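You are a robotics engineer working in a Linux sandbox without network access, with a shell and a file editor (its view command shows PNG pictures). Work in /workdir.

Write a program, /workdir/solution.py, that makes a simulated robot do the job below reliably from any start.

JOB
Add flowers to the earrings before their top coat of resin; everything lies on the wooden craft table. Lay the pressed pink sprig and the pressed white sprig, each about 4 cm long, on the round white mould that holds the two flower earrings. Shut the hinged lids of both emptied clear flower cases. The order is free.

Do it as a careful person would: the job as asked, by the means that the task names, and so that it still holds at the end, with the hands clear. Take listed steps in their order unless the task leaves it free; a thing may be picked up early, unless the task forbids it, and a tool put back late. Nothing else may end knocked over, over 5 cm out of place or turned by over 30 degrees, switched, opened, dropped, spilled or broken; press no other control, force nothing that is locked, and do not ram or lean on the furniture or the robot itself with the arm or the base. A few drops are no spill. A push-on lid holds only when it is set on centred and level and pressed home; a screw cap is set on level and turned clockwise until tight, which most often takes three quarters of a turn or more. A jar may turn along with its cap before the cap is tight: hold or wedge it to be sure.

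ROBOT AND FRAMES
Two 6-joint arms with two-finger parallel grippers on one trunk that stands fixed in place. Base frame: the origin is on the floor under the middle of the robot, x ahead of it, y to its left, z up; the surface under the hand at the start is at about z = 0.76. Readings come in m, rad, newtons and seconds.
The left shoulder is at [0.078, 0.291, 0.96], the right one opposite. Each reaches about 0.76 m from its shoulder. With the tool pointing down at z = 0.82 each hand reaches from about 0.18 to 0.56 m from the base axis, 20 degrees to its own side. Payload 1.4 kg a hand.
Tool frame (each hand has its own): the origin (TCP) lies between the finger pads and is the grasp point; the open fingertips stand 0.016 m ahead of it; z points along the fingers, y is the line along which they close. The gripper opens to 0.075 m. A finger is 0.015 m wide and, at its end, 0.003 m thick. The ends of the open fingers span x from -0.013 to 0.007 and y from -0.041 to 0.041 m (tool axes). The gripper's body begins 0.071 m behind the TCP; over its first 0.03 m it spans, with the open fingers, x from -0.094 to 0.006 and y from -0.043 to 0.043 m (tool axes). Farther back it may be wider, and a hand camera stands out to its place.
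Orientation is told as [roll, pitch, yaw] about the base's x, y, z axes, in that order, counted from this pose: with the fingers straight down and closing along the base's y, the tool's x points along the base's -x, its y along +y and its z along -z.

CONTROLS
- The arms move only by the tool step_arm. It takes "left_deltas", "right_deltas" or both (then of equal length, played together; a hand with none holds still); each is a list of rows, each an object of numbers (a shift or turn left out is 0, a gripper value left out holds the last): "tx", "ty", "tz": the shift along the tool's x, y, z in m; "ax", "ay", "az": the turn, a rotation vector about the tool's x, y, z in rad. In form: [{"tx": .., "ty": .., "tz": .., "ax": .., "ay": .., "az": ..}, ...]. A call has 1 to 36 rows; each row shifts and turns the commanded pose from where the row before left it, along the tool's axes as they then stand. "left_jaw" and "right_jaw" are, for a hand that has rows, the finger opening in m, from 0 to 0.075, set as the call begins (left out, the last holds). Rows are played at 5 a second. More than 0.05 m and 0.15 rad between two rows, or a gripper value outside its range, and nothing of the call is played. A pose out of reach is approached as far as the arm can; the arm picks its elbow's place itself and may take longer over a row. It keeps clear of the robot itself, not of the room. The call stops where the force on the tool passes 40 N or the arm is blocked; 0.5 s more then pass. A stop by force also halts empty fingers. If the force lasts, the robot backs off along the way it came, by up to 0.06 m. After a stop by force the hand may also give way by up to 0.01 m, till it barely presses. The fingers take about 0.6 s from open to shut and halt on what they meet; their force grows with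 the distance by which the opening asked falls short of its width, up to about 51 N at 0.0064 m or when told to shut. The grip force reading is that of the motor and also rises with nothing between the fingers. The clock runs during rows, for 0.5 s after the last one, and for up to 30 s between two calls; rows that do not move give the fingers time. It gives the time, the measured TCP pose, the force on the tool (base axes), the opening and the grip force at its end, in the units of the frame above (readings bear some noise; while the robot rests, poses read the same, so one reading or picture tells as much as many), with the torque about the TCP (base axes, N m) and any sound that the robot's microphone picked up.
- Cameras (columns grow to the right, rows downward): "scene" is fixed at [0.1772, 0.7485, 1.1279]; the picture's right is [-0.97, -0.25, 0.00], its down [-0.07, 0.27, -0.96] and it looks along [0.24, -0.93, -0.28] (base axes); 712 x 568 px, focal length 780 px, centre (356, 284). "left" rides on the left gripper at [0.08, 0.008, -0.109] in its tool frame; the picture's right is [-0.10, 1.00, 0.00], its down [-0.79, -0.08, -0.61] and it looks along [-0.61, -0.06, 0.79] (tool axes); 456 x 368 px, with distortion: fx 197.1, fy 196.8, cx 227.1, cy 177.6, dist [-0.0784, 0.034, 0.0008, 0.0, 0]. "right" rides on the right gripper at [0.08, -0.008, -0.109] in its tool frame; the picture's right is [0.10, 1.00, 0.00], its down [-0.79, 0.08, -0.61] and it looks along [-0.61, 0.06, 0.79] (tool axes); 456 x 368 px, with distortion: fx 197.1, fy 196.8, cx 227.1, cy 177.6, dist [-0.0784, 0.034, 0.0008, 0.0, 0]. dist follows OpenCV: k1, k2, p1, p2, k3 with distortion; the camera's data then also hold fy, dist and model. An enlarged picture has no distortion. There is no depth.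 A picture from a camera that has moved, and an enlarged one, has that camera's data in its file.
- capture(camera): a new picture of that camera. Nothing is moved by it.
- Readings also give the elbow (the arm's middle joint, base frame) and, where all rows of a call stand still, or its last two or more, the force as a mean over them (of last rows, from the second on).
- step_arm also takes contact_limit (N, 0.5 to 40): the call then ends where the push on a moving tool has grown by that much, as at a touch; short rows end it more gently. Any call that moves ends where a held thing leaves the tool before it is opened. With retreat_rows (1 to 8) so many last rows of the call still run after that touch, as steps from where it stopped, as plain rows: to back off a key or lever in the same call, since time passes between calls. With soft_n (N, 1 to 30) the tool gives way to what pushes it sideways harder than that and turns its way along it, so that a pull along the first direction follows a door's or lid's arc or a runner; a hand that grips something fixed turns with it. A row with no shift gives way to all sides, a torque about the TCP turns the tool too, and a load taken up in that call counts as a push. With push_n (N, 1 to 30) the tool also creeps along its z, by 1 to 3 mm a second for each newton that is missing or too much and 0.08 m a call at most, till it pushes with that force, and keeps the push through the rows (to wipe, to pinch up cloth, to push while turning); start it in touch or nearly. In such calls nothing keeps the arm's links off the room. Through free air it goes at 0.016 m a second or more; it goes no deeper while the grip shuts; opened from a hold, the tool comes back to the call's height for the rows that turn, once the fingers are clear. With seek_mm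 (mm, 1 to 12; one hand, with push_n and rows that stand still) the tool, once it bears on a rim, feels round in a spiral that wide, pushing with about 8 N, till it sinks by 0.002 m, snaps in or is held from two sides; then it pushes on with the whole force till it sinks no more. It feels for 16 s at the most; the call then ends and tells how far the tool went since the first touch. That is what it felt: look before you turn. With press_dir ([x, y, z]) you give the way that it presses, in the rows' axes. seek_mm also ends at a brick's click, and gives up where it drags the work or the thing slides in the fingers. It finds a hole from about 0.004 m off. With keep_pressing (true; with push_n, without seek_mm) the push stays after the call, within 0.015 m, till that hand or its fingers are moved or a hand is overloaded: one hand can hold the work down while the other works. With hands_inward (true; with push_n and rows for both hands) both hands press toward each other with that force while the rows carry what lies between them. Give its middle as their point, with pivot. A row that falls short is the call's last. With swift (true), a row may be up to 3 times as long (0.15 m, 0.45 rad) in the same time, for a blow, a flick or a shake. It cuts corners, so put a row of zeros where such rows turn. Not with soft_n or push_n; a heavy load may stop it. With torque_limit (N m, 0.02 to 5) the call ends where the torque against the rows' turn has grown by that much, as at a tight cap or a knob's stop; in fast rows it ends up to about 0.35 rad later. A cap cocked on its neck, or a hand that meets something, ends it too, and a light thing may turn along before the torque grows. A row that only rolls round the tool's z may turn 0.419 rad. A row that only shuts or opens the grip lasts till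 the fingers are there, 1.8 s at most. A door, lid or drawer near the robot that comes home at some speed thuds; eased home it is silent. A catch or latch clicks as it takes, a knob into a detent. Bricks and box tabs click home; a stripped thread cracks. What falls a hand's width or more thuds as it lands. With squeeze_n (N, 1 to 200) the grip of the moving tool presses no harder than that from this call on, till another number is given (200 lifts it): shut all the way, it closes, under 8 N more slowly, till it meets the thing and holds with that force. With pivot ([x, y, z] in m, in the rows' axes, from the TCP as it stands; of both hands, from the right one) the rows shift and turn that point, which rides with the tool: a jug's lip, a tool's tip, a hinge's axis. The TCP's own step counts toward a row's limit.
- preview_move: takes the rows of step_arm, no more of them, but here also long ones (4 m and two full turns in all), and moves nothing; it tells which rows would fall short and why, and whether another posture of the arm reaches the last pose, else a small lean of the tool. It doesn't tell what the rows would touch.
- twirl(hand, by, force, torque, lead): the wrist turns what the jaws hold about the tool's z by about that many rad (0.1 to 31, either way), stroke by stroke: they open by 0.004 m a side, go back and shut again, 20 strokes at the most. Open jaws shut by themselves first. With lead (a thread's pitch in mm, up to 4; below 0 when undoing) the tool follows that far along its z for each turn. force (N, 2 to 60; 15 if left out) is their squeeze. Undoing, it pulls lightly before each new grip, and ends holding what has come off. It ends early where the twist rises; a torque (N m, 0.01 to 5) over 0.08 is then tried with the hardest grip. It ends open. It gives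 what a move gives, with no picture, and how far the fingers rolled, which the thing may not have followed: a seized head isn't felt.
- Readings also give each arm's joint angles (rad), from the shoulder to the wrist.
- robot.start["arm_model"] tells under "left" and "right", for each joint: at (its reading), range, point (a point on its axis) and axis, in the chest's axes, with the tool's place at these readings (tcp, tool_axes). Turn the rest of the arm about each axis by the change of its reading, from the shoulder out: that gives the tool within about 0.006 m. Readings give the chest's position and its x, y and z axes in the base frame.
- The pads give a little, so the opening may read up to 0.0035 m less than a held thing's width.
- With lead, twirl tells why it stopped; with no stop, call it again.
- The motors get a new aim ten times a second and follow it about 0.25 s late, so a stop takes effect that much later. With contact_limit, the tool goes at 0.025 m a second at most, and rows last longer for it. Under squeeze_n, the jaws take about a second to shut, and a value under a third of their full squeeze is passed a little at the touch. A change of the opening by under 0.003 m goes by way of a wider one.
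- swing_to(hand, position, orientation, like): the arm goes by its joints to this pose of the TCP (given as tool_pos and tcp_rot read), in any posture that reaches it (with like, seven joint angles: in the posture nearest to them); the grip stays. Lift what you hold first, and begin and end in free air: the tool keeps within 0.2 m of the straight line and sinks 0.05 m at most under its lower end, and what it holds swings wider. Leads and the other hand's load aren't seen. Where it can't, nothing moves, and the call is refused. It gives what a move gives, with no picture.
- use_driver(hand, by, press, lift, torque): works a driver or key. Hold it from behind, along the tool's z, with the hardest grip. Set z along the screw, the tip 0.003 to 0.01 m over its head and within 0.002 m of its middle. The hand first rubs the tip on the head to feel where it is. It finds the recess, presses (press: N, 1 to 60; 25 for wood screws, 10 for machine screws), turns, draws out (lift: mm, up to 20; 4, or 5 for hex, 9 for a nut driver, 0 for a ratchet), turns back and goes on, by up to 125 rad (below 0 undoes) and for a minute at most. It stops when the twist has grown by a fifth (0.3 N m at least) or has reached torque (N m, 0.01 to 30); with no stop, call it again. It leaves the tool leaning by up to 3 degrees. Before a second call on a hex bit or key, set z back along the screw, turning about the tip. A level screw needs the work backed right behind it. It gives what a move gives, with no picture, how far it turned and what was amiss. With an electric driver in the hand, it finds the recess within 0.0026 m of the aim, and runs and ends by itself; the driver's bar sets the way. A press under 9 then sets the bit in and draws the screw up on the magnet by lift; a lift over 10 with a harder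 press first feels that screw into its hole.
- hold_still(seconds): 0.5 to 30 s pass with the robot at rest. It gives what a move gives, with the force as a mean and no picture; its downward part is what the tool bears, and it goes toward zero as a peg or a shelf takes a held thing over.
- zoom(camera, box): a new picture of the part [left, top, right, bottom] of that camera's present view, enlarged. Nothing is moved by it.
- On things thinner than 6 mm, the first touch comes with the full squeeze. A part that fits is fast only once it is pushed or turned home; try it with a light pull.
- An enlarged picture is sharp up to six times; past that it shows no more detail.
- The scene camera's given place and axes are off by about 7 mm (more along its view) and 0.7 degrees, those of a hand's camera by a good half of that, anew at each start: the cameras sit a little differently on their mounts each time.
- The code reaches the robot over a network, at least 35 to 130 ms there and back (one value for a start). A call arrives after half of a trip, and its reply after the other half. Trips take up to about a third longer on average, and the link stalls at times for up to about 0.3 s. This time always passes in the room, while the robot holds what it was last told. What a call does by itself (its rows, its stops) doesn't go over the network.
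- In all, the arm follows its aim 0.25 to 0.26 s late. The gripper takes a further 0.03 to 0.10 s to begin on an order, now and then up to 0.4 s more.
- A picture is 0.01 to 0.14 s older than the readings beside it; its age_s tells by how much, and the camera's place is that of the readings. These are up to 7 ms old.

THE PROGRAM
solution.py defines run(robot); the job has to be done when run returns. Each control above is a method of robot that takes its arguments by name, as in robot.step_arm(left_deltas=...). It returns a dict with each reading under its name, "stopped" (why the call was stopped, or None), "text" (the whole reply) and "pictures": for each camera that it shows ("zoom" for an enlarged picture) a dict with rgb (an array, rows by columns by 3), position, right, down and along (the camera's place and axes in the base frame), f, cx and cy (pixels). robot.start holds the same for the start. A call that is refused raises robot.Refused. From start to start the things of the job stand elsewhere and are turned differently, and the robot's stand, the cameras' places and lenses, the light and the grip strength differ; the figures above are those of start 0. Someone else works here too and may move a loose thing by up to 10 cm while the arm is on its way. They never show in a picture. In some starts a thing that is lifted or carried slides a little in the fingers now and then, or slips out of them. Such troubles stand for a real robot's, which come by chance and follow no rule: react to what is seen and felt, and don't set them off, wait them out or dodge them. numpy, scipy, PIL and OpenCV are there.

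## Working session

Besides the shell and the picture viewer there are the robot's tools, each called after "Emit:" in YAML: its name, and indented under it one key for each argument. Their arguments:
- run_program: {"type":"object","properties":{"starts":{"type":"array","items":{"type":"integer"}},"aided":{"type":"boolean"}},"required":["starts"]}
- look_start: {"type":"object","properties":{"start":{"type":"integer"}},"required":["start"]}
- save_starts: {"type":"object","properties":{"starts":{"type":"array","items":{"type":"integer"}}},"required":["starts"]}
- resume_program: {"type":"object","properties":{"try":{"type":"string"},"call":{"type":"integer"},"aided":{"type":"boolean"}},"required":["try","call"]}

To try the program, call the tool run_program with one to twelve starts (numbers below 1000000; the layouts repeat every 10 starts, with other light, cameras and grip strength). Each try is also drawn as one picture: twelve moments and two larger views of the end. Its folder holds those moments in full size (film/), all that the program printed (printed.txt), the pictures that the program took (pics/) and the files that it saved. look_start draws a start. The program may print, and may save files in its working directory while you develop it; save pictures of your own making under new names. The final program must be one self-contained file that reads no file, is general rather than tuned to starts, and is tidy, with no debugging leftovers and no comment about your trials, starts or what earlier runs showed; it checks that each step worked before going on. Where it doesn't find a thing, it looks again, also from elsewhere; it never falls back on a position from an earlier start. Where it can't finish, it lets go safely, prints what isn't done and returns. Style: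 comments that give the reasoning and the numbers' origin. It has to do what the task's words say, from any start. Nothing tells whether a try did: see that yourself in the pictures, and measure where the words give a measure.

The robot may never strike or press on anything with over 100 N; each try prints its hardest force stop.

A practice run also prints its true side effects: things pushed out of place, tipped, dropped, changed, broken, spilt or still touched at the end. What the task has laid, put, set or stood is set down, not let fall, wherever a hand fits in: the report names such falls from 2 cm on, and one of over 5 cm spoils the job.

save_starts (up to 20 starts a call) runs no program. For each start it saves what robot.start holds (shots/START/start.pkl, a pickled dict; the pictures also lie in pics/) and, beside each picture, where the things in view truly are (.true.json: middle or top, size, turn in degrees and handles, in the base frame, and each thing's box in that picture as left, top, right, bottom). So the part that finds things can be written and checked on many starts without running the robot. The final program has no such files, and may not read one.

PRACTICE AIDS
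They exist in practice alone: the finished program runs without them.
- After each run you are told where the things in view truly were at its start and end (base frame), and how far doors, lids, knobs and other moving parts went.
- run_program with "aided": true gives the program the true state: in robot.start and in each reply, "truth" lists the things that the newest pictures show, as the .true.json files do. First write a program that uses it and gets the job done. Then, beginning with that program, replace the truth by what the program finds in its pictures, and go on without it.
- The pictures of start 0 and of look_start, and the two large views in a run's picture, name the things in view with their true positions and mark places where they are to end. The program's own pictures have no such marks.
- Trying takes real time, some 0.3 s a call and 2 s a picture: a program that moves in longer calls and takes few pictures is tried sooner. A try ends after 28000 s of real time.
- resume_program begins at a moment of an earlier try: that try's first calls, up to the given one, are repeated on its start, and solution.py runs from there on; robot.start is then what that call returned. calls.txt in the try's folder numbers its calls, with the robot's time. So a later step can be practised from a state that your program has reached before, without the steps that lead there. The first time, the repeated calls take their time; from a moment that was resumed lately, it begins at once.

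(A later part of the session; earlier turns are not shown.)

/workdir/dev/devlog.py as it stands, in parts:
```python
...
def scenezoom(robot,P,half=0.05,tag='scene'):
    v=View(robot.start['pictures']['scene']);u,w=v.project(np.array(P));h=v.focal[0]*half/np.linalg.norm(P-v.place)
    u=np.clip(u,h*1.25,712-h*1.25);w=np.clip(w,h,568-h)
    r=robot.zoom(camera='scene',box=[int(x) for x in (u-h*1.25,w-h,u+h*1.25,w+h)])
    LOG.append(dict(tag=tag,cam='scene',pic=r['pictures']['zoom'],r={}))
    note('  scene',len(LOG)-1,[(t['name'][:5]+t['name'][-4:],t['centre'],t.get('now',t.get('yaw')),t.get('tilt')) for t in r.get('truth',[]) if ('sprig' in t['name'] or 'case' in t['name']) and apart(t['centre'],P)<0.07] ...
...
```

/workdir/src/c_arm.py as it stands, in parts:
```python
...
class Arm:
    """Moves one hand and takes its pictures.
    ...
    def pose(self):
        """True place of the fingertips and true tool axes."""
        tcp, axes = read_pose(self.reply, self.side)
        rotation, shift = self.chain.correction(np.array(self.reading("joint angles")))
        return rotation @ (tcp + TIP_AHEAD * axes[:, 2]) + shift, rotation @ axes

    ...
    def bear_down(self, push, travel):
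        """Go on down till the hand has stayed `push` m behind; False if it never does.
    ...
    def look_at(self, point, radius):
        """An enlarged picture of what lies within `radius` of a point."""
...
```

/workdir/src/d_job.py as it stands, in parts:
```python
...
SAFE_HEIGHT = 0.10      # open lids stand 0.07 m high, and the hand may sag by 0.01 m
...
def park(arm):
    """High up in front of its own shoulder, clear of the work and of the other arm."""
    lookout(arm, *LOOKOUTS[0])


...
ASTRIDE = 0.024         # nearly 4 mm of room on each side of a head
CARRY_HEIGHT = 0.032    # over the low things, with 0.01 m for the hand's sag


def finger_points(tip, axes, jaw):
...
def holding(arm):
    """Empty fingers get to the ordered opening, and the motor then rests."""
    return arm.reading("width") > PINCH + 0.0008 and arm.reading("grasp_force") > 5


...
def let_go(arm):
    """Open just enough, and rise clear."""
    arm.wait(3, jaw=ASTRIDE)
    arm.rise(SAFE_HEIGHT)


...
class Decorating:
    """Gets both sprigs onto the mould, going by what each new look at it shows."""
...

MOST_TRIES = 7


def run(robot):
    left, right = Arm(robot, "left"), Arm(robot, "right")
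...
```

```bash
cd /workdir && cat src/a_geom.py
```

```text
import cv2
import numpy as np
from scipy import ndimage
from scipy.optimize import least_squares, minimize

# ---------------------------------------------------------------- geometry

TABLE_Z = 0.76      # given; every height below is counted from this plane
TIP_AHEAD = 0.016   # given: the fingertips stand this far ahead of the TCP
JAW_OPEN = 0.075    # given: widest opening
UP = np.array([0.0, 0.0, 1.0])
FINGERS_DOWN = np.diag([-1.0, 1.0, -1.0])   # tool axes at zero roll, pitch, yaw


def turn(vector):
    """Rotation matrix of a rotation vector."""
    return cv2.Rodrigues(np.asarray(vector, float))[0]


def turn_vector(matrix):
    return cv2.Rodrigues(matrix)[0].ravel()


def heading(angle):
    """Level unit vector at that angle from the base's x."""
    return np.array([np.cos(angle), np.sin(angle), 0.0])


def wrap(angle):
    return (angle + np.pi) % (2 * np.pi) - np.pi


def above(point, height):
    """The point straight over `point`, `height` above the table."""
    return np.array([point[0], point[1], TABLE_Z + height])


def apart(a, b):
    """Level distance between two points."""
    return float(np.hypot(a[0] - b[0], a[1] - b[1]))


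def blur(image, sigma):
    return cv2.GaussianBlur(image, (0, 0), sigma)


def disc(radius):
    """Round structuring element, radius in pixels."""
    span = np.arange(-int(radius), int(radius) + 1)
    return (np.hypot(*np.meshgrid(span, span)) <= radius).astype(np.uint8)


def sample(image, pixels):
    """Bilinear values of a one-channel image at (column, row) places."""
    return ndimage.map_coordinates(image, [pixels[..., 1], pixels[..., 0]], order=1)


class View:
    """A picture, with its camera's place and axes (right, down, along)."""

    def __init__(self, picture):
        self.rgb = np.ascontiguousarray(picture["rgb"], np.uint8)
        self.focal = np.array([picture["f"], picture.get("fy", picture["f"])])
        # cx and cy count from the picture's corner, array indices from a pixel's middle.
        self.middle = np.array([picture["cx"], picture["cy"]]) - 0.5
        self.dist = np.array(picture.get("dist", np.zeros(5)), float)
        self.place = np.array(picture["position"], float)
        axes = np.stack([picture[k] for k in ("right", "down", "along")], 1)
        left, _, right = np.linalg.svd(axes)    # the given axes are rounded
        self.axes = left @ right
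        self.free = np.ones(self.rgb.shape[:2], np.uint8)   # not hidden by the hand

    def project(self, points):
        local = (points - self.place) @ self.axes
        # The clip keeps points beside or behind the camera out of the picture.
        flat = np.clip(local[..., :2] / np.maximum(local[..., 2:], 1e-4), -3, 3)
        x, y = flat[..., 0], flat[..., 1]
        k1, k2, p1, p2, k3 = self.dist
        r2 = x * x + y * y
        gain = 1 + r2 * (k1 + r2 * (k2 + r2 * k3))
        bent = np.stack([x * gain + 2 * p1 * x * y + p2 * (r2 + 2 * x * x),
                         y * gain + 2 * p2 * x * y + p1 * (r2 + 2 * y * y)], -1)
        return bent * self.focal + self.middle

    def rays(self, pixels):
        """Lines of sight in the camera's own axes."""
        lens = np.array([[self.focal[0], 0, self.middle[0]],
                         [0, self.focal[1], self.middle[1]], [0, 0, 1]])
        flat = cv2.undistortPoints(np.array(pixels, float).reshape(-1, 1, 2), lens, self.dist)
        return np.c_[flat.reshape(-1, 2), np.ones(len(flat))]


def meet_level(place, directions, z):
    """Where lines from `place` meet the level plane at z."""
    return place + directions * ((z - place[2]) / directions[..., 2:])


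class Plan:
    """A view redrawn to scale, as seen from straight above, for one height.

    Rows run along `yaw` (the base's x if 0), columns a quarter turn left of it.
    """

    def __init__(self, view, centre, half, cell, yaw=0.0):
        span = np.arange(-round(half / cell), round(half / cell) + 1) * cell
        self.cell = cell
        self.points = (centre + span[:, None, None] * heading(yaw)
                       + span[None, :, None] * heading(yaw + np.pi / 2))
        self.pixels = view.project(self.points).astype(np.float32)
        self.rgb = self.redraw(view.rgb)
        self.seen = cv2.remap(view.free, self.pixels, None, cv2.INTER_NEAREST) > 0

    def redraw(self, image):
        return cv2.remap(image, self.pixels, None, cv2.INTER_LINEAR,
                         borderMode=cv2.BORDER_REPLICATE)

    def point(self, row, column):
        corner = self.points[0, 0]
        return (corner + np.multiply.outer(row, self.points[1, 0] - corner)
                + np.multiply.outer(column, self.points[0, 1] - corner))


# -------------------------------------------------------------- kinematics

class Chain:
    """One arm's joints, from robot.start["arm_model"], with its own errors.

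    The motors read a few degrees off the true joint angles and the camera sits
    a few millimetres off its given place. `errors` holds what calibrate() finds.
    """

    # Expected size of each error, from the robot's description: five joint
    # offsets (rad), the shoulder's sag (rad per m of reach), then the camera's
    # shift (m) and turn (rad) on its mount.
    ERROR_SIZES = np.array([0.02, 0.02, 0.06, 0.04, 0.05, 0.025,
                            0.004, 0.004, 0.005, 0.005, 0.005, 0.005])

    def __init__(self, start, side):
        model = start["arm_model"][side]
        chest, chest_axes = np.array(start["chest position"]), np.array(start["chest axes"])
        self.rest = np.array(model["at"])
        self.limits = np.array(model["range"])
        self.axes = np.array(model["axis"]) @ chest_axes
        self.points = chest + np.array(model["point"]) @ chest_axes
        self.tcp = chest + np.array(model["tcp"]) @ chest_axes
        self.tool_axes = (np.array(model["tool_axes"]) @ chest_axes).T
        self.errors = np.zeros(len(self.ERROR_SIZES))

    def forward(self, angles):
        """TCP, tool axes and Jacobian at these joint angles."""
        rotation, shift, axes, points = np.eye(3), np.zeros(3), [], []
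        for axis, point, change in zip(self.axes, self.points, angles - self.rest):
            axes.append(rotation @ axis)
            points.append(rotation @ point + shift)
            rotation = rotation @ turn(axis * change)
            shift = points[-1] - rotation @ point
        tcp = rotation @ self.tcp + shift
        jacobian = np.c_[np.cross(axes, tcp - np.array(points)), axes].T
        return tcp, rotation @ self.tool_axes, jacobian

    def inverse(self, tcp, tool_axes):
        """Joint angles for a pose, and whether they reach it with room to spare."""
        angles = self.rest.copy()
        for _ in range(40):
            at, axes, jacobian = self.forward(angles)
            miss = np.r_[tcp - at, turn_vector(tool_axes @ axes.T)]
            if np.abs(miss).max() < 1e-4:
                break
            step = np.linalg.solve(jacobian.T @ jacobian + 1e-5 * np.eye(7), jacobian.T @ miss)
            step *= min(1.0, 0.4 / np.abs(step).max())
            angles = np.clip(angles + step, *self.limits.T)
        # 0.08 rad from each stop leaves room for corrections; the elbow keeps
        # 0.25 rad, since a stretched arm can no longer move along itself.
        both = np.array([angles, angles - self.slack(angles)])      # true and read
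        spare = np.minimum(both - self.limits[:, 0], self.limits[:, 1] - both)
        roomy = np.all(spare >= [0.08, 0.08, 0, 0.25, 0.08, 0.08, 0.08])
        return angles, bool(np.abs(miss).max() < 1e-3 and roomy)

    def slack(self, angles):
        """True joint angles less the read ones.

        The first joint's offset only turns this arm's whole picture of the
        table, which does no harm as each arm works from its own camera.
        """
        shoulder, elbow, *wrist, sag = self.errors[:6]
        reach = apart(self.forward(angles)[0], self.points[0])
        return np.array([0, shoulder + sag * reach, 0, elbow, *wrist])

    def correction(self, angles):
        """Turn and shift that carry a pose as read into the true pose."""
        read, read_axes, _ = self.forward(angles)
        true, true_axes, _ = self.forward(angles + self.slack(angles))
        rotation = true_axes @ read_axes.T
        return rotation, true - rotation @ read

    def true_camera(self, angles, place, axes):
        """The hand camera's true place and axes, from those given with a picture."""
        tool_axes = self.forward(angles)[1]
        rotation, shift = self.correction(angles)
        return (rotation @ (place + tool_axes @ self.errors[6:9]) + shift,
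                rotation @ turn(tool_axes @ self.errors[9:]) @ axes)

    def order_for(self, tcp, tool_axes):
        """The pose to command so that the tool truly gets to this one."""
        angles = self.inverse(tcp, tool_axes)[0]
        rotation, shift = self.correction(angles - self.slack(angles))
        return rotation.T @ (tcp - shift), rotation.T @ tool_axes


def read_pose(reply, side):
    roll, pitch, yaw = reply[side + "_tcp_rot"]
    axes = turn([0, 0, yaw]) @ turn([0, pitch, 0]) @ turn([roll, 0, 0]) @ FINGERS_DOWN
    return np.array(reply[side + "_tool_pos"], float), axes


class HandView(View):
    """A picture of a hand camera; `settle` corrects its place by the calibration."""

    def __init__(self, picture, reply, side):
        super().__init__(picture)
        self.given = self.place, self.axes
        self.angles = np.array(reply[side + "_joint angles"])
        self.jaw = reply[side + "_width"]
        self.candidates = {}    # by kind of thing, once this view has been searched
        tcp, tool_axes = read_pose(reply, side)
        self.mount = tool_axes.T @ (self.place - tcp), tool_axes.T @ self.axes

    def project_tool(self, points, errors):
        """Pixels of points given in the tool's frame."""
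        local = (points - self.mount[0] - errors[6:9]) @ turn(errors[9:]) @ self.mount[1]
        return self.project(self.place + local @ self.axes.T)

    def settle(self, chain):
        self.place, self.axes = chain.true_camera(self.angles, *self.given)
        # Mask the fingers (wedges, measured in enlarged pictures) and the body.
        self.free[:] = 1
        wedge = np.array([[0.006, -0.001, 0.017], [0.006, 0.004, 0.017],
                          [-0.009, -0.001, 0.017], [-0.009, 0.004, 0.017],
                          [0.008, 0.030, -0.058], [-0.094, 0.030, -0.058],
                          [0.008, -0.001, -0.071], [-0.094, -0.001, -0.058]])
        body = np.array([[x, y, z] for x in (0.008, -0.094) for y in (-0.07, 0.07)
                         for z in (-0.056, -0.15)])
        fingers = [(wedge + [0, self.jaw / 2, 0]) * [1, sign, 1] for sign in (-1, 1)]
        for part in fingers + [body]:
            corners = np.round(self.project_tool(part, chain.errors)).astype(np.int32)
            cv2.fillConvexPoly(self.free, cv2.convexHull(corners), 0)
        return self


# ------------------------------------------------------------- calibration

def log_colour(rgb):
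    """Logarithms turn lighting and colour cast into offsets; 8 tames dark noise."""
    return np.log(rgb.astype(np.float32) + 8)


def bare_wood(plan):
    """Where a plan shows the table: the hue of most of it, and not black."""
    colour = blur(log_colour(plan.rgb), 0.001 / plan.cell)
    warmth, light = colour[..., 0] - colour[..., 2], colour[..., 0]
    if not plan.seen.any():
        return plan.seen
    usual_warmth, usual_light = (np.percentile(v[plan.seen], 60) for v in (warmth, light))
    return plan.seen & (warmth > 0.45 * usual_warmth) & (light > usual_light - 1.2)


def grain_marks(view):
    """Recognisable spots of the wood grain: lines of sight and SIFT descriptors."""
    height = view.place[2] - TABLE_Z
    # Row 80 is the middle of the part of the picture that the hand leaves free.
    sight = view.rays([[view.middle[0], 80]])[0] @ view.axes.T
    plan = Plan(view, meet_level(view.place, sight, TABLE_Z), 0.9 * height, 0.001)
    grey = log_colour(view.rgb).mean(2)
    grain = np.clip(128 + 700 * plan.redraw(grey - blur(grey, 8)), 0, 255).astype(np.uint8)
    mask = cv2.erode(bare_wood(plan).astype(np.uint8), disc(8))
    sift = cv2.SIFT_create(contrastThreshold=0.02, edgeThreshold=15)
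    spots = sorted(sift.detect(grain, mask), key=lambda spot: -spot.response)[:1500]
    if len(spots) < 20:
        return None
    spots, descriptors = sift.compute(grain, spots)
    columns, rows = np.array([spot.pt for spot in spots]).T
    points = plan.point(rows, columns)
    return points, (points - view.place) @ view.axes, descriptors


def shared_marks(first, second):
    """Lines of sight, in each of two views, to up to 80 spots that both show."""
    pairs = np.array([(best.queryIdx, best.trainIdx) for best, other
                      in cv2.BFMatcher().knnMatch(first[2], second[2], k=2)
                      if best.distance < 0.8 * other.distance], int).reshape(-1, 2)
    # 6 degrees of error at 0.3 m, in both views, part a spot by 0.06 m at most.
    pairs = pairs[np.linalg.norm(first[0][pairs[:, 0]] - second[0][pairs[:, 1]], axis=1) < 0.06]
    if len(pairs) < 15:
        return None
    _, fits = cv2.findHomography(1000 * first[0][pairs[:, 0], :2],
                                 1000 * second[0][pairs[:, 1], :2], cv2.RANSAC, 1.5)
    if fits is None or fits.sum() < 15:
        return None
    pairs = pairs[fits.ravel() > 0][:80]
    return first[1][pairs[:, 0]], second[1][pairs[:, 1]]


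def fingertip_corners(jaw):
    """The corner of each fingertip that stands highest in the hand's picture."""
    return np.array([[0.0055, sign * (jaw / 2 + 0.002), TIP_AHEAD] for sign in (-1, 1)])


def find_fingertips(view):
    """Pixels of those corners, dark against the wood, or None."""
    red = blur(view.rgb[..., 0].astype(np.float32), 1.0)
    expected = view.project_tool(fingertip_corners(view.jaw), 0 * Chain.ERROR_SIZES)
    reach = int(0.1 * view.focal[0])    # 14 mm at the tips: three times the mount's error
    found = []
    for column, row in expected.astype(int):
        left, top = max(column - reach, 0), max(row - reach, 0)
        window = red[top:row + 2 * reach, left:column + reach]
        dark, light = np.percentile(window, 3), np.median(window[:reach])
        labels, count = ndimage.label(window < 0.6 * dark + 0.4 * light)
        if count == 0 or light < 1.8 * dark:
            return None
        rows, columns = np.nonzero(labels == 1 + np.argmax(np.bincount(labels.ravel())[1:]))
        if rows.min() == 0:
            return None
        found.append([left + columns[rows <= rows.min() + 2].mean(), top + rows.min() - 1.0])
    return np.array(found)


def calibrate(chain, views, tip_view):
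    """Fit the chain's errors; True if the pictures bear the result out.

    The table is flat, so the lines of sight to one spot of grain must meet on
    it from every pose. That gives the hand's true tilt and height. Where the
    fingertips show in the picture ties the camera to the fingers.
    """
    marks = [grain_marks(view) for view in views]
    links = [(i, j, shared_marks(marks[i], marks[j])) for i in range(len(views))
             for j in range(i) if marks[i] and marks[j]]
    links = [link for link in links if link[2]]
    tips = find_fingertips(tip_view)
    if len(links) < len(views) or tips is None:
        return False
    count = len(chain.ERROR_SIZES)
    play = np.array([0.001] * 3 + [0.003] * 3)   # backlash lets each pose differ by this

    def misfit(unknowns):
        chain.errors = unknowns[:count] * chain.ERROR_SIZES
        cameras = []
        for view, own in zip(views, unknowns[count:].reshape(-1, 6) * play):
            place, axes = chain.true_camera(view.angles, *view.given)
            cameras.append((place + own[:3], turn(own[3:]) @ axes))
        gaps = []
        for i, j, (rays_i, rays_j) in links:
            # Carried from one picture over the table into the other: a gap taken
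            # in metres would reward a fit that shrinks the whole scene.
            spots = meet_level(cameras[i][0], rays_i @ cameras[i][1].T, TABLE_Z)
            local = (spots - cameras[j][0]) @ cameras[j][1]
            gaps.append(local[:, :2] / local[:, 2:] - rays_j[:, :2] / rays_j[:, 2:])
        tip_gaps = tip_view.project_tool(fingertip_corners(tip_view.jaw), chain.errors) - tips
        # In units of what each is good to: half a pixel for a spot, 1.5 px for a tip.
        return np.r_[unknowns, tip_gaps.ravel() / 1.5, np.vstack(gaps).ravel() / 0.0025]

    fit = least_squares(misfit, np.zeros(count + 6 * len(views)), max_nfev=12)
    gaps = misfit(fit.x)[len(fit.x):]
    for view in views:
        view.settle(chain)
    note("calib", len(links), np.round(fit.x[:count], 1), np.round(gaps[:4], 1), np.std(gaps[4:]).round(2), np.std(fit.x[count:]).round(2))  # DEV
    return bool(np.abs(gaps[:4]).max() < 4 and np.std(gaps[4:]) < 2)
```

```bash
cd /workdir && cat src/b_vision.py; ls dev; cat dev/e6.py | head -60
```

```text
# ---------------------------------------------------------- finding things
# The sizes of the things were measured in enlarged pictures drawn to scale.

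HEAD_RADIUS = 0.0085    # a sprig's flower head
STEM_END = 0.034        # from the head's middle to the end of the stem
SPRIG_HEIGHT = 0.001    # of its middle, lying on the table
MOULD_RADIUS, MOULD_HEIGHT = 0.040, 0.011
CASE_DEPTH, CASE_WIDTH, CASE_HEIGHT = 0.0566, 0.0764, 0.014     # between its edge lines
HINGE_BACK, HINGE_HEIGHT = 0.030, 0.015     # from the case's middle, from the table
LID_LENGTH = 0.0585                         # from the hinge to the free edge
LOW, TALL = 0.016, 0.05                     # see rough_heights


def whole_plan(view, height):
    """A 1 mm plan of all that a view shows sharply, at that height over the table."""
    sight = view.rays([[view.rgb.shape[1] / 2, view.rgb.shape[0] * 0.4]])[0] @ view.axes.T
    half = (view.place[2] - TABLE_Z) * min(1.1, 0.6 * view.rgb.shape[1] / view.focal[0])
    return Plan(view, meet_level(view.place, sight, TABLE_Z + height), half, 0.001)


def around(image, radius, count):
    """For each pixel, the image's values at `count` places on a circle round it."""
    angles = np.arange(count) * 2 * np.pi / count
    shifts = np.round(radius * np.c_[np.cos(angles), np.sin(angles)]).astype(int)
    return np.stack([np.roll(image, shift, (0, 1)) for shift in shifts])


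def peaks(score, least, spacing):
    """Rows and columns of the local maxima over `least`, the best first."""
    tops = np.argwhere((score >= ndimage.maximum_filter(score, spacing)) & (score > least))
    return sorted(map(tuple, tops), key=lambda top: -score[top])


def greenness(rgb):
    """Near zero for wood and for grey, above it for stems, far below for pink."""
    colour = log_colour(rgb)
    return colour[..., 1] - (colour[..., 0] + colour[..., 2]) / 2


def petal_hue(rgb, colour):
    """A hue that is higher on a sprig's head of that colour than on the wood."""
    if colour == "pink":
        return -greenness(rgb)
    return log_colour(rgb[..., 1]) - log_colour(rgb[..., 0])


def head_candidates(plan, colour):
    """Round spots of a head's size and hue on bare wood, as (contrast, place)."""
    cell = plan.cell
    hue = blur(petal_hue(plan.rgb, colour), 0.0015 / cell)
    inner, outer = 0.5 * HEAD_RADIUS / cell, 1.5 * HEAD_RADIUS / cell
    # The fourth lowest of 12 sides: the stem or a neighbour may spoil three.
    score = np.sort(around(hue, inner, 12) - around(hue, outer, 12), 0)[3]
    light = blur(log_colour(plan.rgb[..., 0]), 0.003 / cell)
    # Black things are grey in hue too, but a head is about as light as the wood.
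    score[light < np.median(around(light, outer, 12), 0) - 0.45] = 0
    score[around(bare_wood(plan), outer, 12).mean(0) < 0.6] = 0
    score[~around(plan.seen, HEAD_RADIUS / cell, 12).all(0)] = 0
    score = blur(score, 0.001 / cell)
    return [(score[top], plan.point(*top)) for top in peaks(score, 0.06, int(0.02 / cell))]


def stem_direction(view, head):
    """Angle of the green line that leaves a head, and how clearly it shows."""
    plan = Plan(view, head, STEM_END + 0.004, 0.0003)
    green = blur(greenness(plan.rgb), 1.5)
    angles = np.radians(np.arange(0.0, 360.0))
    along = np.stack([np.sin(angles), np.cos(angles)], -1)[:, None]     # (column, row)
    across = along[..., ::-1] * [1, -1] * 0.002 / plan.cell
    radii = np.linspace(HEAD_RADIUS + 0.003, STEM_END - 0.003, 20)[:, None] / plan.cell
    line = len(green) // 2 + along * radii
    ridge = sample(green, line) - np.maximum(sample(green, line + across),
                                             sample(green, line - across))
    score = np.median(ridge * sample(plan.seen.astype(np.float32), line), 1)
    return angles[np.argmax(score)], score.max()


class Sprig:
    """A sprig: the middle of its head, and the angle at which the stem leaves it."""

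    def __init__(self, place, stem=0.0):
        self.place, self.stem = place, stem
        self.end = place + STEM_END * heading(stem)

    def gap_to(self, points):
        """Level distance of points from its outline."""
        offsets = (points - self.place) * [1, 1, 0]
        along = np.clip(offsets @ heading(self.stem), 0, STEM_END)
        from_stem = np.linalg.norm(offsets - along[..., None] * heading(self.stem), axis=-1)
        return np.minimum(from_stem, np.linalg.norm(offsets, axis=-1) - HEAD_RADIUS)

    def outline(self):
        rim = [heading(angle) * HEAD_RADIUS for angle in np.radians(np.arange(0, 360, 45))]
        return np.vstack([self.place + rim, np.linspace(self.place, self.end, 8)])

    def lies_on(self, mould):
        """Wholly on the mould, head and stem 3 mm or more inside its rim."""
        return max(apart(point, mould.place) for point in self.outline()) < MOULD_RADIUS - 0.003


def sprig_candidates(view, colour):
    plan = whole_plan(view, SPRIG_HEIGHT)
    return [(contrast, Sprig(head)) for contrast, head in head_candidates(plan, colour)]


def find_sprig(view, near, colour, within):
    """The sprig on the table within that distance of `near`, in an enlarged view."""
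    plan = Plan(view, above(near, SPRIG_HEIGHT), within + 0.02, 0.0005)
    hue = blur(petal_hue(plan.rgb, colour), 2.5)
    for contrast, head in head_candidates(plan, colour):
        distance = np.linalg.norm(plan.points - head, axis=2)
        wood = np.median(hue[(distance > 0.012) & (distance < 0.016)])
        petals = (distance < 0.012) & (hue > wood + contrast / 2) & plan.seen
        if contrast < 0.08 or not petals.any():
            continue
        head = plan.points[petals].mean(0)
        stem, clearness = stem_direction(view, head)
        note("sprig", colour, head.round(4), round(float(contrast), 3), round(np.degrees(stem)), round(float(clearness), 3))  # DEV
        if clearness > 0.025:   # the wood's scuffs have no stem
            return Sprig(head, stem)
    return None


def trace_sprig(view, expected, within, others):
    """A sprig lying about as expected, found by its stem alone, or None.

    A white head hardly shows on the white mould, but the green stem does.
    """
    cell = 0.0003
    length, beyond = round(0.023 / cell), round(0.006 / cell)   # the bare stem, and past its end
    ground = np.median(greenness(view.rgb)[view.free > 0])
    best, found = 0.0, None
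    for stem in expected.stem + np.radians(np.arange(-45, 46, 3)):
        plan = Plan(view, expected.end, within + length * cell, cell, stem)
        green = blur(greenness(plan.rgb), 1.0)
        beside = np.maximum(np.roll(green, 5, 1), np.roll(green, -5, 1))
        line = np.clip((green - np.maximum(beside, ground)) / 0.08, 0, 1) * plan.seen
        for other in others:
            line[other.gap_to(plan.points) < 0.002] = 0
        line = cv2.dilate(line, np.ones((1, 3), np.uint8))      # the stem is a little bent
        # Rows run along the stem: it ends where a line leads up to a spot and none goes on.
        total = np.cumsum(line, 0)
        score = ((total - np.roll(total, length, 0)) / length
                 - 0.4 * (np.roll(total, -beyond, 0) - total) / beyond)
        score[np.linalg.norm(plan.points - expected.end, axis=2) > within] = 0
        top = np.unravel_index(np.argmax(score), score.shape)
        if score[top] > best:
            best, found = score[top], Sprig(plan.point(*top) - STEM_END * heading(stem), stem)
    note("trace", round(float(best), 2), found and ((found.place - expected.place).round(4)[:2], round(np.degrees(found.stem - expected.stem))))  # DEV
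    TRACE[:] = best, found  # DEV
    return found if best > 0.7 else None    # the earrings' own pattern scores up to 0.55


TRACE = []  # DEV
class Mould:
    def __init__(self, place):
        self.place = above(place, MOULD_HEIGHT)     # the middle of its top


def mould_candidates(view):
    """Discs of the mould's size that are both cooler and lighter than their ground.

    Size tells it from the palette and the teardrop mould, hue from the beige dish,
    lightness from the dark blue one. At half its height the outline of top and
    side is centred on its axis.
    """
    plan = whole_plan(view, MOULD_HEIGHT / 2)
    colour = blur(log_colour(plan.rgb), 1.5)
    inner, outer = MOULD_RADIUS / plan.cell - 4, MOULD_RADIUS / plan.cell + 4
    rim = np.min([around(image, inner, 24) - around(image, outer, 24)
                  for image in (colour[..., 2] - colour[..., 0], colour[..., 1:].mean(2))], 0)
    seen = around(plan.seen, inner, 24) & around(plan.seen, outer, 24)
    count, ranked = seen.sum(0), np.sort(np.where(seen, rim, 9), 0)
    # The weaker half of the sides in view counts, less a fifth that neighbours may spoil.
    ranks = np.multiply.outer([0.2, 0.3, 0.4, 0.5], count).astype(int)
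    score = blur(np.take_along_axis(ranked, ranks, 0).mean(0) * (count >= 14), 1.5)
    return [(score[top], Mould(plan.point(*top))) for top in peaks(score, 0.1, 41)]


def rough_heights(plan):
    """Cautious heights of what a plan shows; there is no depth to measure them.

    The tall things within reach (resin bottle, its cap) are black and up to
    0.05 m high; dishes, moulds and shut cases stay under 0.016 m.
    """
    wood = bare_wood(plan)
    if not wood.any():
        return np.full(wood.shape, TALL)
    light = blur(log_colour(plan.rgb).max(2), 1.0)
    green = blur(greenness(plan.rgb), 0.7)
    heights = np.where(wood, 0.0, LOW)
    heights[wood & (green > np.median(green[wood]) + 0.06)] = 2 * SPRIG_HEIGHT
    black = (light < np.median(light[wood]) - 1.0).astype(np.uint8)
    heights[cv2.morphologyEx(black, cv2.MORPH_OPEN, disc(3)) > 0] = TALL    # no thin shadows
    return heights


class Relief:
    """Heights round a place on a 1 mm grid, each from the newest view that shows it."""

    def __init__(self, views, centre, half):
        self.heights = TALL     # where none does
        for view in views:
            plan = Plan(view, above(centre, 0), half, 0.001)
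            self.heights = np.where(plan.seen, rough_heights(plan), self.heights)
        self.points = plan.points

    def add_mould(self, mould, laid):
        """Enter the mould at its true height, and the sprigs that lie on it."""
        distance = np.linalg.norm((self.points - mould.place)[..., :2], axis=2)
        self.heights[distance < MOULD_RADIUS] = MOULD_HEIGHT
        for sprig in laid:
            self.heights[sprig.gap_to(self.points) < 0.001] = MOULD_HEIGHT + 3 * SPRIG_HEIGHT

    def leave_out(self, sprig):
        own = sprig.gap_to(self.points) < 0.003     # with the blur round it
        self.heights[own] = sprig.place[2] - SPRIG_HEIGHT - TABLE_Z

    def widened(self, margin):
        """A function: the greatest height within `margin` of each of some points."""
        heights = np.zeros_like(self.heights)
        for level in np.unique(self.heights):
            heights[ndimage.distance_transform_edt(self.heights < level) <= 1000 * margin] = level
        return lambda points: sample(heights, np.round(1000 * (points - self.points[0, 0]))[:, 1::-1])

    def bump_counter(self, margin):
        """A function: how many of some points would come within `margin` of a thing."""
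        height = self.widened(margin)
        return lambda points: int(np.sum(TABLE_Z + height(points) > points[:, 2] + 0.0015))


class Case:
    """A clear case: its middle, the angle from there to its hinge, its lid's angle."""

    def __init__(self, place, yaw, lid=0.0):
        self.place, self.yaw, self.lid = above(place, 0), yaw, lid
        self.back, self.side = heading(yaw), heading(yaw + np.pi / 2)
        self.hinge = self.place + HINGE_BACK * self.back + HINGE_HEIGHT * UP

    def on_lid(self, angle, radius):
        """Point on the lid's middle line, with the lid that far open."""
        return self.hinge + radius * (np.sin(angle) * UP - np.cos(angle) * self.back)

    def frame(self, near, far):
        """Points along the four sides of a rectangle as wide as the case."""
        steps = np.linspace(0.08, 0.92, 24)[:, None]    # the corners are rounded
        half = self.side * CASE_WIDTH / 2
        corners = [near - half, far - half, far + half, near + half, near - half]
        return np.array([a + steps * (b - a) for a, b in zip(corners, corners[1:])])

    def body_lines(self):
        reach = self.back * CASE_DEPTH / 2
        return np.vstack([self.frame(self.place + z * UP - reach, self.place + z * UP + reach)
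                          for z in (0.001, CASE_HEIGHT - 0.0005)])

    def lid_lines(self, angle):
        """The lid's three free sides."""
        return self.frame(self.on_lid(angle, 0.002), self.on_lid(angle, LID_LENGTH))[:3]


def edge_lines(view, distance):
    """0 to 1: thin lines that are greyer than the wood, as clear plastic's edges are."""
    colour = log_colour(view.rgb)
    cool = blur(colour[..., 2] - colour[..., 0], 0.7)
    width = max(2.5, 0.003 * view.focal[0] / distance)  # wider things are no such line
    lines = cv2.morphologyEx(cool, cv2.MORPH_TOPHAT, disc(width))
    return np.clip((lines - np.median(lines)) / 0.2, 0, 1) * view.free


def case_candidates(view):
    """Rectangles of a case's size, at any angle, as (strength, case)."""
    centre = whole_plan(view, CASE_HEIGHT / 2)
    count = len(centre.points) // 2
    middle = centre.points[count, count]
    lines = edge_lines(view, np.linalg.norm(middle - view.place))
    deep, wide = round(500 * CASE_DEPTH), round(500 * CASE_WIDTH)   # half sides, in cells
    found = []
    for yaw in np.radians(np.arange(-90, 90, 5)):
        plan = Plan(view, middle, count * 0.001, 0.001, yaw)
        flat = blur(plan.redraw(lines) * plan.seen, 2.0)    # takes in both rim and floor
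        long_sides, short_sides = cv2.blur(flat, (2 * wide, 1)), cv2.blur(flat, (1, 2 * deep))
        score = np.min([np.roll(long_sides, deep, 0), np.roll(long_sides, -deep, 0),
                        np.roll(short_sides, wide, 1), np.roll(short_sides, -wide, 1)], 0)
        score -= cv2.blur(flat, (wide, deep))               # a case is empty inside
        found += [(score[top], Case(plan.point(*top), yaw)) for top in peaks(score, 0.08, 31)]
    return found


def line_strength(view, lines, points):
    """Mean of `lines` along each row of points, over those that the view shows."""
    pixels = view.project(points)
    seen = sample(view.free, pixels) > 0
    return (sample(lines, pixels) * seen).sum(-1) / np.maximum(seen.sum(-1), 8)


def fit_case(view, guess):
    """The case near `guess` with its lid's angle, from an enlarged view, or None."""
    distance = np.linalg.norm(guess.place - view.place)
    lines = edge_lines(view, distance)
    per_mm = 0.001 * view.focal[0] / distance

    def moved(change):      # mm, mm, degrees
        return Case(guess.place + np.r_[change[:2], 0] / 1000, guess.yaw + np.radians(change[2]))

    def weakness(change, image):
        return -np.sqrt(line_strength(view, image, moved(change).body_lines())).mean()

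    rough, fine = blur(lines, 1.5 * per_mm), blur(lines, 0.4 * per_mm)
    grid = [(x, y, a) for x in range(-12, 13, 2) for y in range(-12, 13, 3) for a in (-5, 0, 5)]
    change = np.array(min(grid, key=lambda c: weakness(c, rough)), float)
    for image in (rough, fine):
        simplex = change + np.vstack([np.zeros(3), 1.5 * np.eye(3)])
        change = minimize(weakness, change, (image,), "Nelder-Mead",
                          options={"initial_simplex": simplex, "xatol": 0.05}).x
    body = moved(change)
    sides = line_strength(view, fine, body.body_lines())
    # The lid is sought among the lines that the body leaves unexplained, on either
    # long side. A shut lid lies on the rim, so it leaves none.
    rest = fine.copy()
    either_way = [Case(body.place, body.yaw), Case(body.place, body.yaw + np.pi)]
    shut = [case.frame(case.hinge, case.on_lid(0, LID_LENGTH)) for case in either_way]
    for line in np.round(view.project(np.vstack([body.body_lines(), *shut]))).astype(np.int32):
        cv2.polylines(rest, [line], False, 0, max(2, round(3 * per_mm)))
    angles = np.radians(np.arange(10.0, 131.0))
    lids = []
    for case in either_way:
        scores = line_strength(view, rest, np.array([case.lid_lines(a) for a in angles]))
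        scores = np.sqrt(scores[:, 1] * (scores[:, 0] + scores[:, 2]) / 2)
        lids.append((scores.max(), wrap(case.yaw), angles[np.argmax(scores)]))
    strength, yaw, lid = max(lids)
    note("case", body.place.round(4), sides.round(2), [(round(float(s), 2), round(float(np.degrees(y)), 1), round(np.degrees(a))) for s, y, a in lids])  # DEV
    if np.sort(sides)[1] < 0.25:
        return None
    return Case(body.place, yaw, lid) if strength > 0.3 else body


ba0.py
devlog.py
e1.py
e2.py
e3.py
e4.py
e5.py
e6.py
lib0.py
mk.sh
off.py
sm.sh
t1.py
t10.py
t2.py
t3.py
t4.py
t5.py
t6.py
t7.py
t8.py
t9.py
vi.py
view.py
vt.py
def run(robot):
    P=np.array(robot.start['right_tool_pos'])
    for cam,box in (('right',[170,95,290,192]),('right',[0,0,456,368]),('scene',[400,100,712,350]),('scene',[0,0,712,568])):
        LOG.append(dict(tag=cam,pic=robot.zoom(camera=cam,box=box)['pictures']['zoom'],r={}))
    r=robot.step_arm(right_deltas=[{}]*3,right_jaw=0.019)
    LOG.append(dict(tag='19',pic=robot.zoom(camera='right',box=[170,95,290,192])['pictures']['zoom'],r={}))
    r=robot.step_arm(right_deltas=[{}]*3,right_jaw=0.013);print(r['right_width'])
    LOG.append(dict(tag='13',pic=robot.zoom(camera='right',box=[170,95,290,192])['pictures']['zoom'],r={}))
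```

```bash
cd /workdir && python3 - <<'EOF'
import re
p='src/d_job.py'; s=open(p).read()
s=s.replace('''CARRY_HEIGHT = 0.032    # over the low things, with 0.01 m for the hand's sag
''','''CARRY_HEIGHT = 0.032    # over the low things, with 0.01 m for the hand's sag
MOST_TRIES = 7          # for one sprig: enough for it to be moved, drawn clear and lost twice
''')
i=s.index('MOST_TRIES = 7\n\n\ndef run(robot)')
s=s[:i]+'''# --------------------------------------------------------------------- job

def back_off(arm):
    """After a refused call: set down what the hand holds, and get it clear."""
    with suppress(arm.robot.Refused):
        if holding(arm):
            arm.bear_down(0.004, SAFE_HEIGHT)
        let_go(arm)
        park(arm)


def run(robot):
    # The cases lie on the robot's left and the mould on its right.
    left, right = Arm(robot, "left"), Arm(robot, "right")
    parts = [("shutting the lids", left, right, lambda: shut_lids(left)),
             ("laying the sprigs", right, left, Decorating(right).run)]
    undone = []
    for part, arm, idle_arm, work in parts:
        try:
            park(idle_arm)
            if get_bearings(arm):
                undone += work()
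            else:
                undone.append(f"{part}, as the {arm.side} hand's pictures of the table disagree")
            park(arm)
        except robot.Refused as refusal:
            undone.append(f"{part}, as a call was refused ({refusal})")
            back_off(arm)
    print("Not done: " + "; ".join(undone) if undone else "Done.")
'''
open(p,'w').write(s)
p='src/a_geom.py'; s=open(p).read()
s='''"""Shut the two flower cases and lay the two pressed sprigs on the round white mould.

Each arm first looks the table over and works out from the wood's grain how far
its joints and its camera are off. The left arm then folds each lid down with one
finger and presses it home. The right arm pinches each sprig by its head, carries
it low and sets it down on the mould. Every step is checked by eye or by feel and
tried again if it did not take.

Lengths are in m and angles in rad, in the base frame unless said otherwise.
"""
from contextlib import suppress

'''+s
open(p,'w').write(s)
EOF
cat > dev/e7.py <<'EOF'


_pp=plan_pinch
def plan_pinch(arm,sprig,relief,tolerated):
    if tolerated==0: return None
    return _pp(arm,sprig,relief,tolerated)
_dc=draw_clear
def draw_clear(arm,sprig,relief,look_again):
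    scenezoom(arm.robot,sprig.place,0.07,'before')
    _dc(arm,sprig,relief,look_again)
    scenezoom(arm.robot,sprig.place,0.07,'after')
    arm.look_at(arm.pose()[0],0.05)
def shut_lids(arm): return []
_gb=get_bearings
def get_bearings(arm): return True if arm.side=='left' else _gb(arm)
EOF
cat src/[abcd]_*.py dev/e7.py dev/devlog.py > solution.py && python3 -m py_compile solution.py; grep -n "self.order" src/c_arm.py
```

```text
26:        self.order = read_pose(robot.start, side)   # rows add to the last ordered pose
76:                self.order = read_pose(self.reply, self.side)   # the robot does the same
82:        rows, (at, now) = [], self.order
103:        rows, self.order = self.rows_through(poses, pace, 0.14)
111:        at, axes = self.order
112:        self.order = at + shift, axes
126:            held_up = read_pose(self.reply, self.side)[0][2] - self.order[0][2] > 0.016
```

Emit:
run_program:
  starts: [1,4,5,7]
  aided: true

```text
start 1: the program ran to its end; ended at 145 s after 136 calls; force stops 0; side effects: none; picture: runs/012_start1/film.png
truly, at the start (base frame, m): pressed sprig middle [0.222, -0.086, 0.761], turned -98.0 degrees; round silicone mould middle [0.5, -0.25, 0.765], turned -90.0 degrees; pressed sprig middle [0.383, -0.168, 0.761], turned 21.0 degrees; pink flower case lid middle [0.49, 0.155, 0.803], turned to 110.0 degrees (shut 0.0, open 125.0); white flower case lid middle [0.485, 0.255, 0.803], turned to 110.0 degrees (shut 0.0, open 125.0); tweezers middle [0.47, -0.028, 0.764], turned 7.0 degrees; tweezer leaf middle [0.461, -0.024, 0.764], turned to -0.0 degrees (shut 0.0, open 5.0); flower dish middle [0.455, 0.045, 0.767], turned -90.0 degrees; agate palette middle [0.507, -0.169, 0.763],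 turned -90.0 degrees; white flower case middle [0.445, 0.255, 0.767], turned -90.0 degrees; flower earring middle [0.505, -0.232, 0.769], turned -90.0 degrees; pink flower case middle [0.45, 0.155, 0.767], turned -90.0 degrees; flower earring middle [0.502, -0.268, 0.769], turned -90.0 degrees; teardrop mould middle [0.48, 0.36, 0.764], turned -90.0 degrees; nozzle collar middle [0.565, -0.251, 0.779], turned 48.0 degrees; silicone spatula middle [0.581, 0.367, 0.764], turned -20.0 degrees
truly, at the end (base frame, m): pressed sprig middle [0.497, -0.236, 0.772], turned -169.0 degrees; round silicone mould middle [0.5, -0.25, 0.765], turned -90.0 degrees; pressed sprig middle [0.495, -0.268, 0.772], turned -1.0 degrees; pink flower case lid middle [0.49, 0.155, 0.803], turned to 110.0 degrees (shut 0.0, open 125.0); white flower case lid middle [0.485, 0.255, 0.803], turned to 110.0 degrees (shut 0.0, open 125.0); white flower case middle [0.445, 0.255, 0.767], turned -90.0 degrees; pointed cap middle [0.47, -0.415, 0.784], turned -90.0 degrees; teardrop mould middle [0.48, 0.36, 0.764], turned -90.0 degrees; flower earring middle [0.502, -0.268, 0.769], turned -90.0 degrees; flower earring middle [0.505, -0.232, 0.769], turned -90.0 degrees; pink flower case middle [0.45, 0.155, 0.767], turned -90.0 degrees; agate palette middle [0.507, -0.169, 0.763], turned -90.0 degrees; finished ring middle [0.465, -0.507, 0.765], turned -70.0 degrees; nozzle collar middle [0.565, -0.251, 0.779], turned 48.0 degrees; trinket dish middle [0.465, -0.525, 0.767], turned -90.0 degrees; finished ring middle [0.464, -0.542, 0.765], turned -10.0 degrees
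truly, parts that move: pink flower case lid turns from 0 (shut) to 125 (open) degrees: 110 at the start, 110 to 110 on the way, 110 at the end; white flower case lid turns from 0 (shut) to 125 (open) degrees: 110 at the start, 110 to 110 on the way, 110 at the end; tweezer leaf turns from 0 (shut) to 5 (open) degrees: -0 at the start, -0 to -0 on the way, -0 at the end
Done.

start 4: the program ran to its end; ended at 148 s after 133 calls; force stops 0; side effects: none; picture: runs/012_start4/film.png
truly, at the start (base frame, m): pressed sprig middle [0.43, -0.211, 0.761], turned -176.0 degrees; round silicone mould middle [0.5, -0.3, 0.765], turned -90.0 degrees; pressed sprig middle [0.224, -0.187, 0.761], turned -177.0 degrees; pink flower case lid middle [0.49, 0.105, 0.803], turned to 110.0 degrees (shut 0.0, open 125.0); white flower case lid middle [0.485, 0.205, 0.803], turned to 110.0 degrees (shut 0.0, open 125.0); pointed cap middle [0.47, -0.465, 0.784], turned -90.0 degrees; finished ring middle [0.465, -0.557, 0.765], turned -70.0 degrees; trinket dish middle [0.465, -0.575, 0.767], turned -90.0 degrees; finished ring middle [0.465, -0.592, 0.765], turned -10.0 degrees; torch button middle [0.422, -0.685, 0.773], slid to -0.0 (shut 0.0, open 0.002); curing torch middle [0.47, -0.685, 0.773], turned 0.0 degrees; mixing cup middle [0.57, -0.535, 0.78], turned -90.0 degrees; white flower case middle [0.445, 0.205, 0.767], turned -90.0 degrees; flower earring middle [0.502, -0.318, 0.769], turned -90.0 degrees; pink flower case middle [0.45, 0.105, 0.767], turned -90.0 degrees; mixing cup middle [0.6, -0.59, 0.78], turned -90.0 degrees
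truly, at the end (base frame, m): pressed sprig middle [0.501, -0.313, 0.772], turned -177.0 degrees; round silicone mould middle [0.5, -0.3, 0.765], turned -90.0 degrees; pressed sprig middle [0.513, -0.286, 0.772], turned 157.0 degrees; pink flower case lid middle [0.49, 0.105, 0.803], turned to 110.0 degrees (shut 0.0, open 125.0); white flower case lid middle [0.485, 0.205, 0.803], turned to 110.0 degrees (shut 0.0, open 125.0); teardrop mould middle [0.48, 0.31, 0.764], turned -90.0 degrees; white flower case middle [0.445, 0.205, 0.767], turned -90.0 degrees; flower earring middle [0.502, -0.318, 0.769], turned -90.0 degrees; flower earring middle [0.505, -0.282, 0.769], turned -90.0 degrees; pointed cap middle [0.47, -0.465, 0.784], turned -90.0 degrees; agate palette middle [0.507, -0.219, 0.763], turned -90.0 degrees; pink flower case middle [0.45, 0.105, 0.767], turned -90.0 degrees; nozzle collar middle [0.565, -0.301, 0.779], turned 48.0 degrees; tweezers middle [0.47, -0.078, 0.764], turned 7.0 degrees; silicone spatula middle [0.581, 0.317, 0.764], turned -20.0 degrees; tweezer leaf middle [0.461, -0.074, 0.764], turned to -0.0 degrees (shut 0.0, open 5.0)
truly, parts that move: pink flower case lid turns from 0 (shut) to 125 (open) degrees: 110 at the start, 110 to 110 on the way, 110 at the end; white flower case lid turns from 0 (shut) to 125 (open) degrees: 110 at the start, 110 to 110 on the way, 110 at the end; torch button slides from 0 (shut) to 2 (open) mm: -0 at the start, -0 to -0 on the way, -0 at the end; tweezer leaf turns from 0 (shut) to 5 (open) degrees: -0 at the start, -0 to -0 on the way, -0 at the end
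Done.

start 5: the program ran to its end; ended at 163 s after 147 calls; force stops 0; side effects: none; picture: runs/012_start5/film.png
truly, at the start (base frame, m): pressed sprig middle [0.415, -0.008, 0.761], turned -43.0 degrees; round silicone mould middle [0.55, -0.25, 0.765], turned -90.0 degrees; pressed sprig middle [0.468, -0.242, 0.761], turned -81.0 degrees; pink flower case lid middle [0.54, 0.155, 0.803], turned to 110.0 degrees (shut 0.0, open 125.0); white flower case lid middle [0.535, 0.255, 0.803], turned to 110.0 degrees (shut 0.0, open 125.0); tweezers middle [0.52, -0.028, 0.764], turned 7.0 degrees; tweezer leaf middle [0.511, -0.024, 0.764], turned to -0.0 degrees (shut 0.0, open 5.0); flower dish middle [0.505, 0.045, 0.767], turned -90.0 degrees; pink flower case middle [0.5, 0.155, 0.767], turned -90.0 degrees; agate palette middle [0.557, -0.169, 0.763], turned -90.0 degrees; white flower case middle [0.495, 0.255, 0.767], turned -90.0 degrees; flower earring middle [0.555, -0.232, 0.769], turned -90.0 degrees; flower earring middle [0.552, -0.268, 0.769], turned -90.0 degrees; nozzle collar middle [0.615, -0.251, 0.779], turned 48.0 degrees; teardrop mould middle [0.53, 0.36, 0.764], turned -90.0 degrees; pointed cap middle [0.52, -0.415, 0.784], turned -90.0 degrees
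truly, at the end (base frame, m): pressed sprig middle [0.534, -0.247, 0.772], turned -100.0 degrees; round silicone mould middle [0.55, -0.25, 0.765], turned -90.0 degrees; pressed sprig middle [0.559, -0.244, 0.772], turned -67.0 degrees; pink flower case lid middle [0.54, 0.155, 0.803], turned to 110.0 degrees (shut 0.0, open 125.0); white flower case lid middle [0.535, 0.255, 0.803], turned to 110.0 degrees (shut 0.0, open 125.0); white flower case middle [0.495, 0.255, 0.767], turned -90.0 degrees; pointed cap middle [0.52, -0.415, 0.784], turned -90.0 degrees; teardrop mould middle [0.53, 0.36, 0.764], turned -90.0 degrees; flower earring middle [0.552, -0.268, 0.769], turned -90.0 degrees; pink flower case middle [0.5, 0.155, 0.767], turned -90.0 degrees; flower earring middle [0.555, -0.232, 0.769], turned -90.0 degrees; finished ring middle [0.515, -0.507, 0.765], turned -70.0 degrees; agate palette middle [0.557, -0.169, 0.763], turned -90.0 degrees; trinket dish middle [0.515, -0.525, 0.767], turned -90.0 degrees; finished ring middle [0.515, -0.542, 0.765], turned -10.0 degrees; nozzle collar middle [0.615, -0.251, 0.779], turned 48.0 degrees
truly, parts that move: pink flower case lid turns from 0 (shut) to 125 (open) degrees: 110 at the start, 110 to 110 on the way, 110 at the end; white flower case lid turns from 0 (shut) to 125 (open) degrees: 110 at the start, 110 to 110 on the way, 110 at the end; tweezer leaf turns from 0 (shut) to 5 (open) degrees: -0 at the start, -0 to -0 on the way, -0 at the end
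Done.

start 7: the program ran to its end; ended at 145 s after 137 calls; force stops 0; side effects: none; picture: runs/012_start7/film.png
truly, at the start (base frame, m): pressed sprig middle [0.426, -0.19, 0.761], turned -159.0 degrees; round silicone mould middle [0.5, -0.3, 0.765], turned -90.0 degrees; pressed sprig middle [0.288, -0.402, 0.761], turned -85.0 degrees; pink flower case lid middle [0.49, 0.105, 0.803], turned to 110.0 degrees (shut 0.0, open 125.0); white flower case lid middle [0.485, 0.205, 0.803], turned to 110.0 degrees (shut 0.0, open 125.0); pink flower case middle [0.45, 0.105, 0.767], turned -90.0 degrees; white flower case middle [0.445, 0.205, 0.767], turned -90.0 degrees; flower dish middle [0.455, -0.005, 0.767], turned -90.0 degrees; pointed cap middle [0.47, -0.465, 0.784], turned -90.0 degrees; tweezer leaf middle [0.461, -0.074, 0.764], turned to -0.0 degrees (shut 0.0, open 5.0); tweezers middle [0.47, -0.078, 0.764], turned 7.0 degrees; finished ring middle [0.465, -0.557, 0.765], turned -70.0 degrees; teardrop mould middle [0.48, 0.31, 0.764], turned -90.0 degrees; trinket dish middle [0.465, -0.575, 0.767], turned -90.0 degrees; finished ring middle [0.465, -0.592, 0.765], turned -10.0 degrees; flower earring middle [0.502, -0.318, 0.769], turned -90.0 degrees
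truly, at the end (base frame, m): pressed sprig middle [0.493, -0.284, 0.772], turned -157.0 degrees; round silicone mould middle [0.5, -0.3, 0.765], turned -90.0 degrees; pressed sprig middle [0.498, -0.314, 0.772], turned -13.0 degrees; pink flower case lid middle [0.49, 0.105, 0.803], turned to 110.0 degrees (shut 0.0, open 125.0); white flower case lid middle [0.485, 0.205, 0.803], turned to 110.0 degrees (shut 0.0, open 125.0); flower earring middle [0.502, -0.318, 0.769], turned -90.0 degrees; teardrop mould middle [0.48, 0.31, 0.764], turned -90.0 degrees; flower earring middle [0.505, -0.282, 0.769], turned -90.0 degrees; white flower case middle [0.445, 0.205, 0.767], turned -90.0 degrees; pointed cap middle [0.47, -0.465, 0.784], turned -90.0 degrees; agate palette middle [0.507, -0.219, 0.763], turned -90.0 degrees; nozzle collar middle [0.565, -0.301, 0.779], turned 48.0 degrees; pink flower case middle [0.45, 0.105, 0.767], turned -90.0 degrees; finished ring middle [0.465, -0.557, 0.765], turned -70.0 degrees; tweezers middle [0.47, -0.078, 0.764], turned 7.0 degrees; tweezer leaf middle [0.461, -0.074, 0.764], turned to -0.0 degrees (shut 0.0, open 5.0)
truly, parts that move: pink flower case lid turns from 0 (shut) to 125 (open) degrees: 110 at the start, 110 to 110 on the way, 110 at the end; white flower case lid turns from 0 (shut) to 125 (open) degrees: 110 at the start, 110 to 110 on the way, 110 at the end; tweezer leaf turns from 0 (shut) to 5 (open) degrees: -0 at the start, -0 to -0 on the way, -0 at the end
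Done.
```

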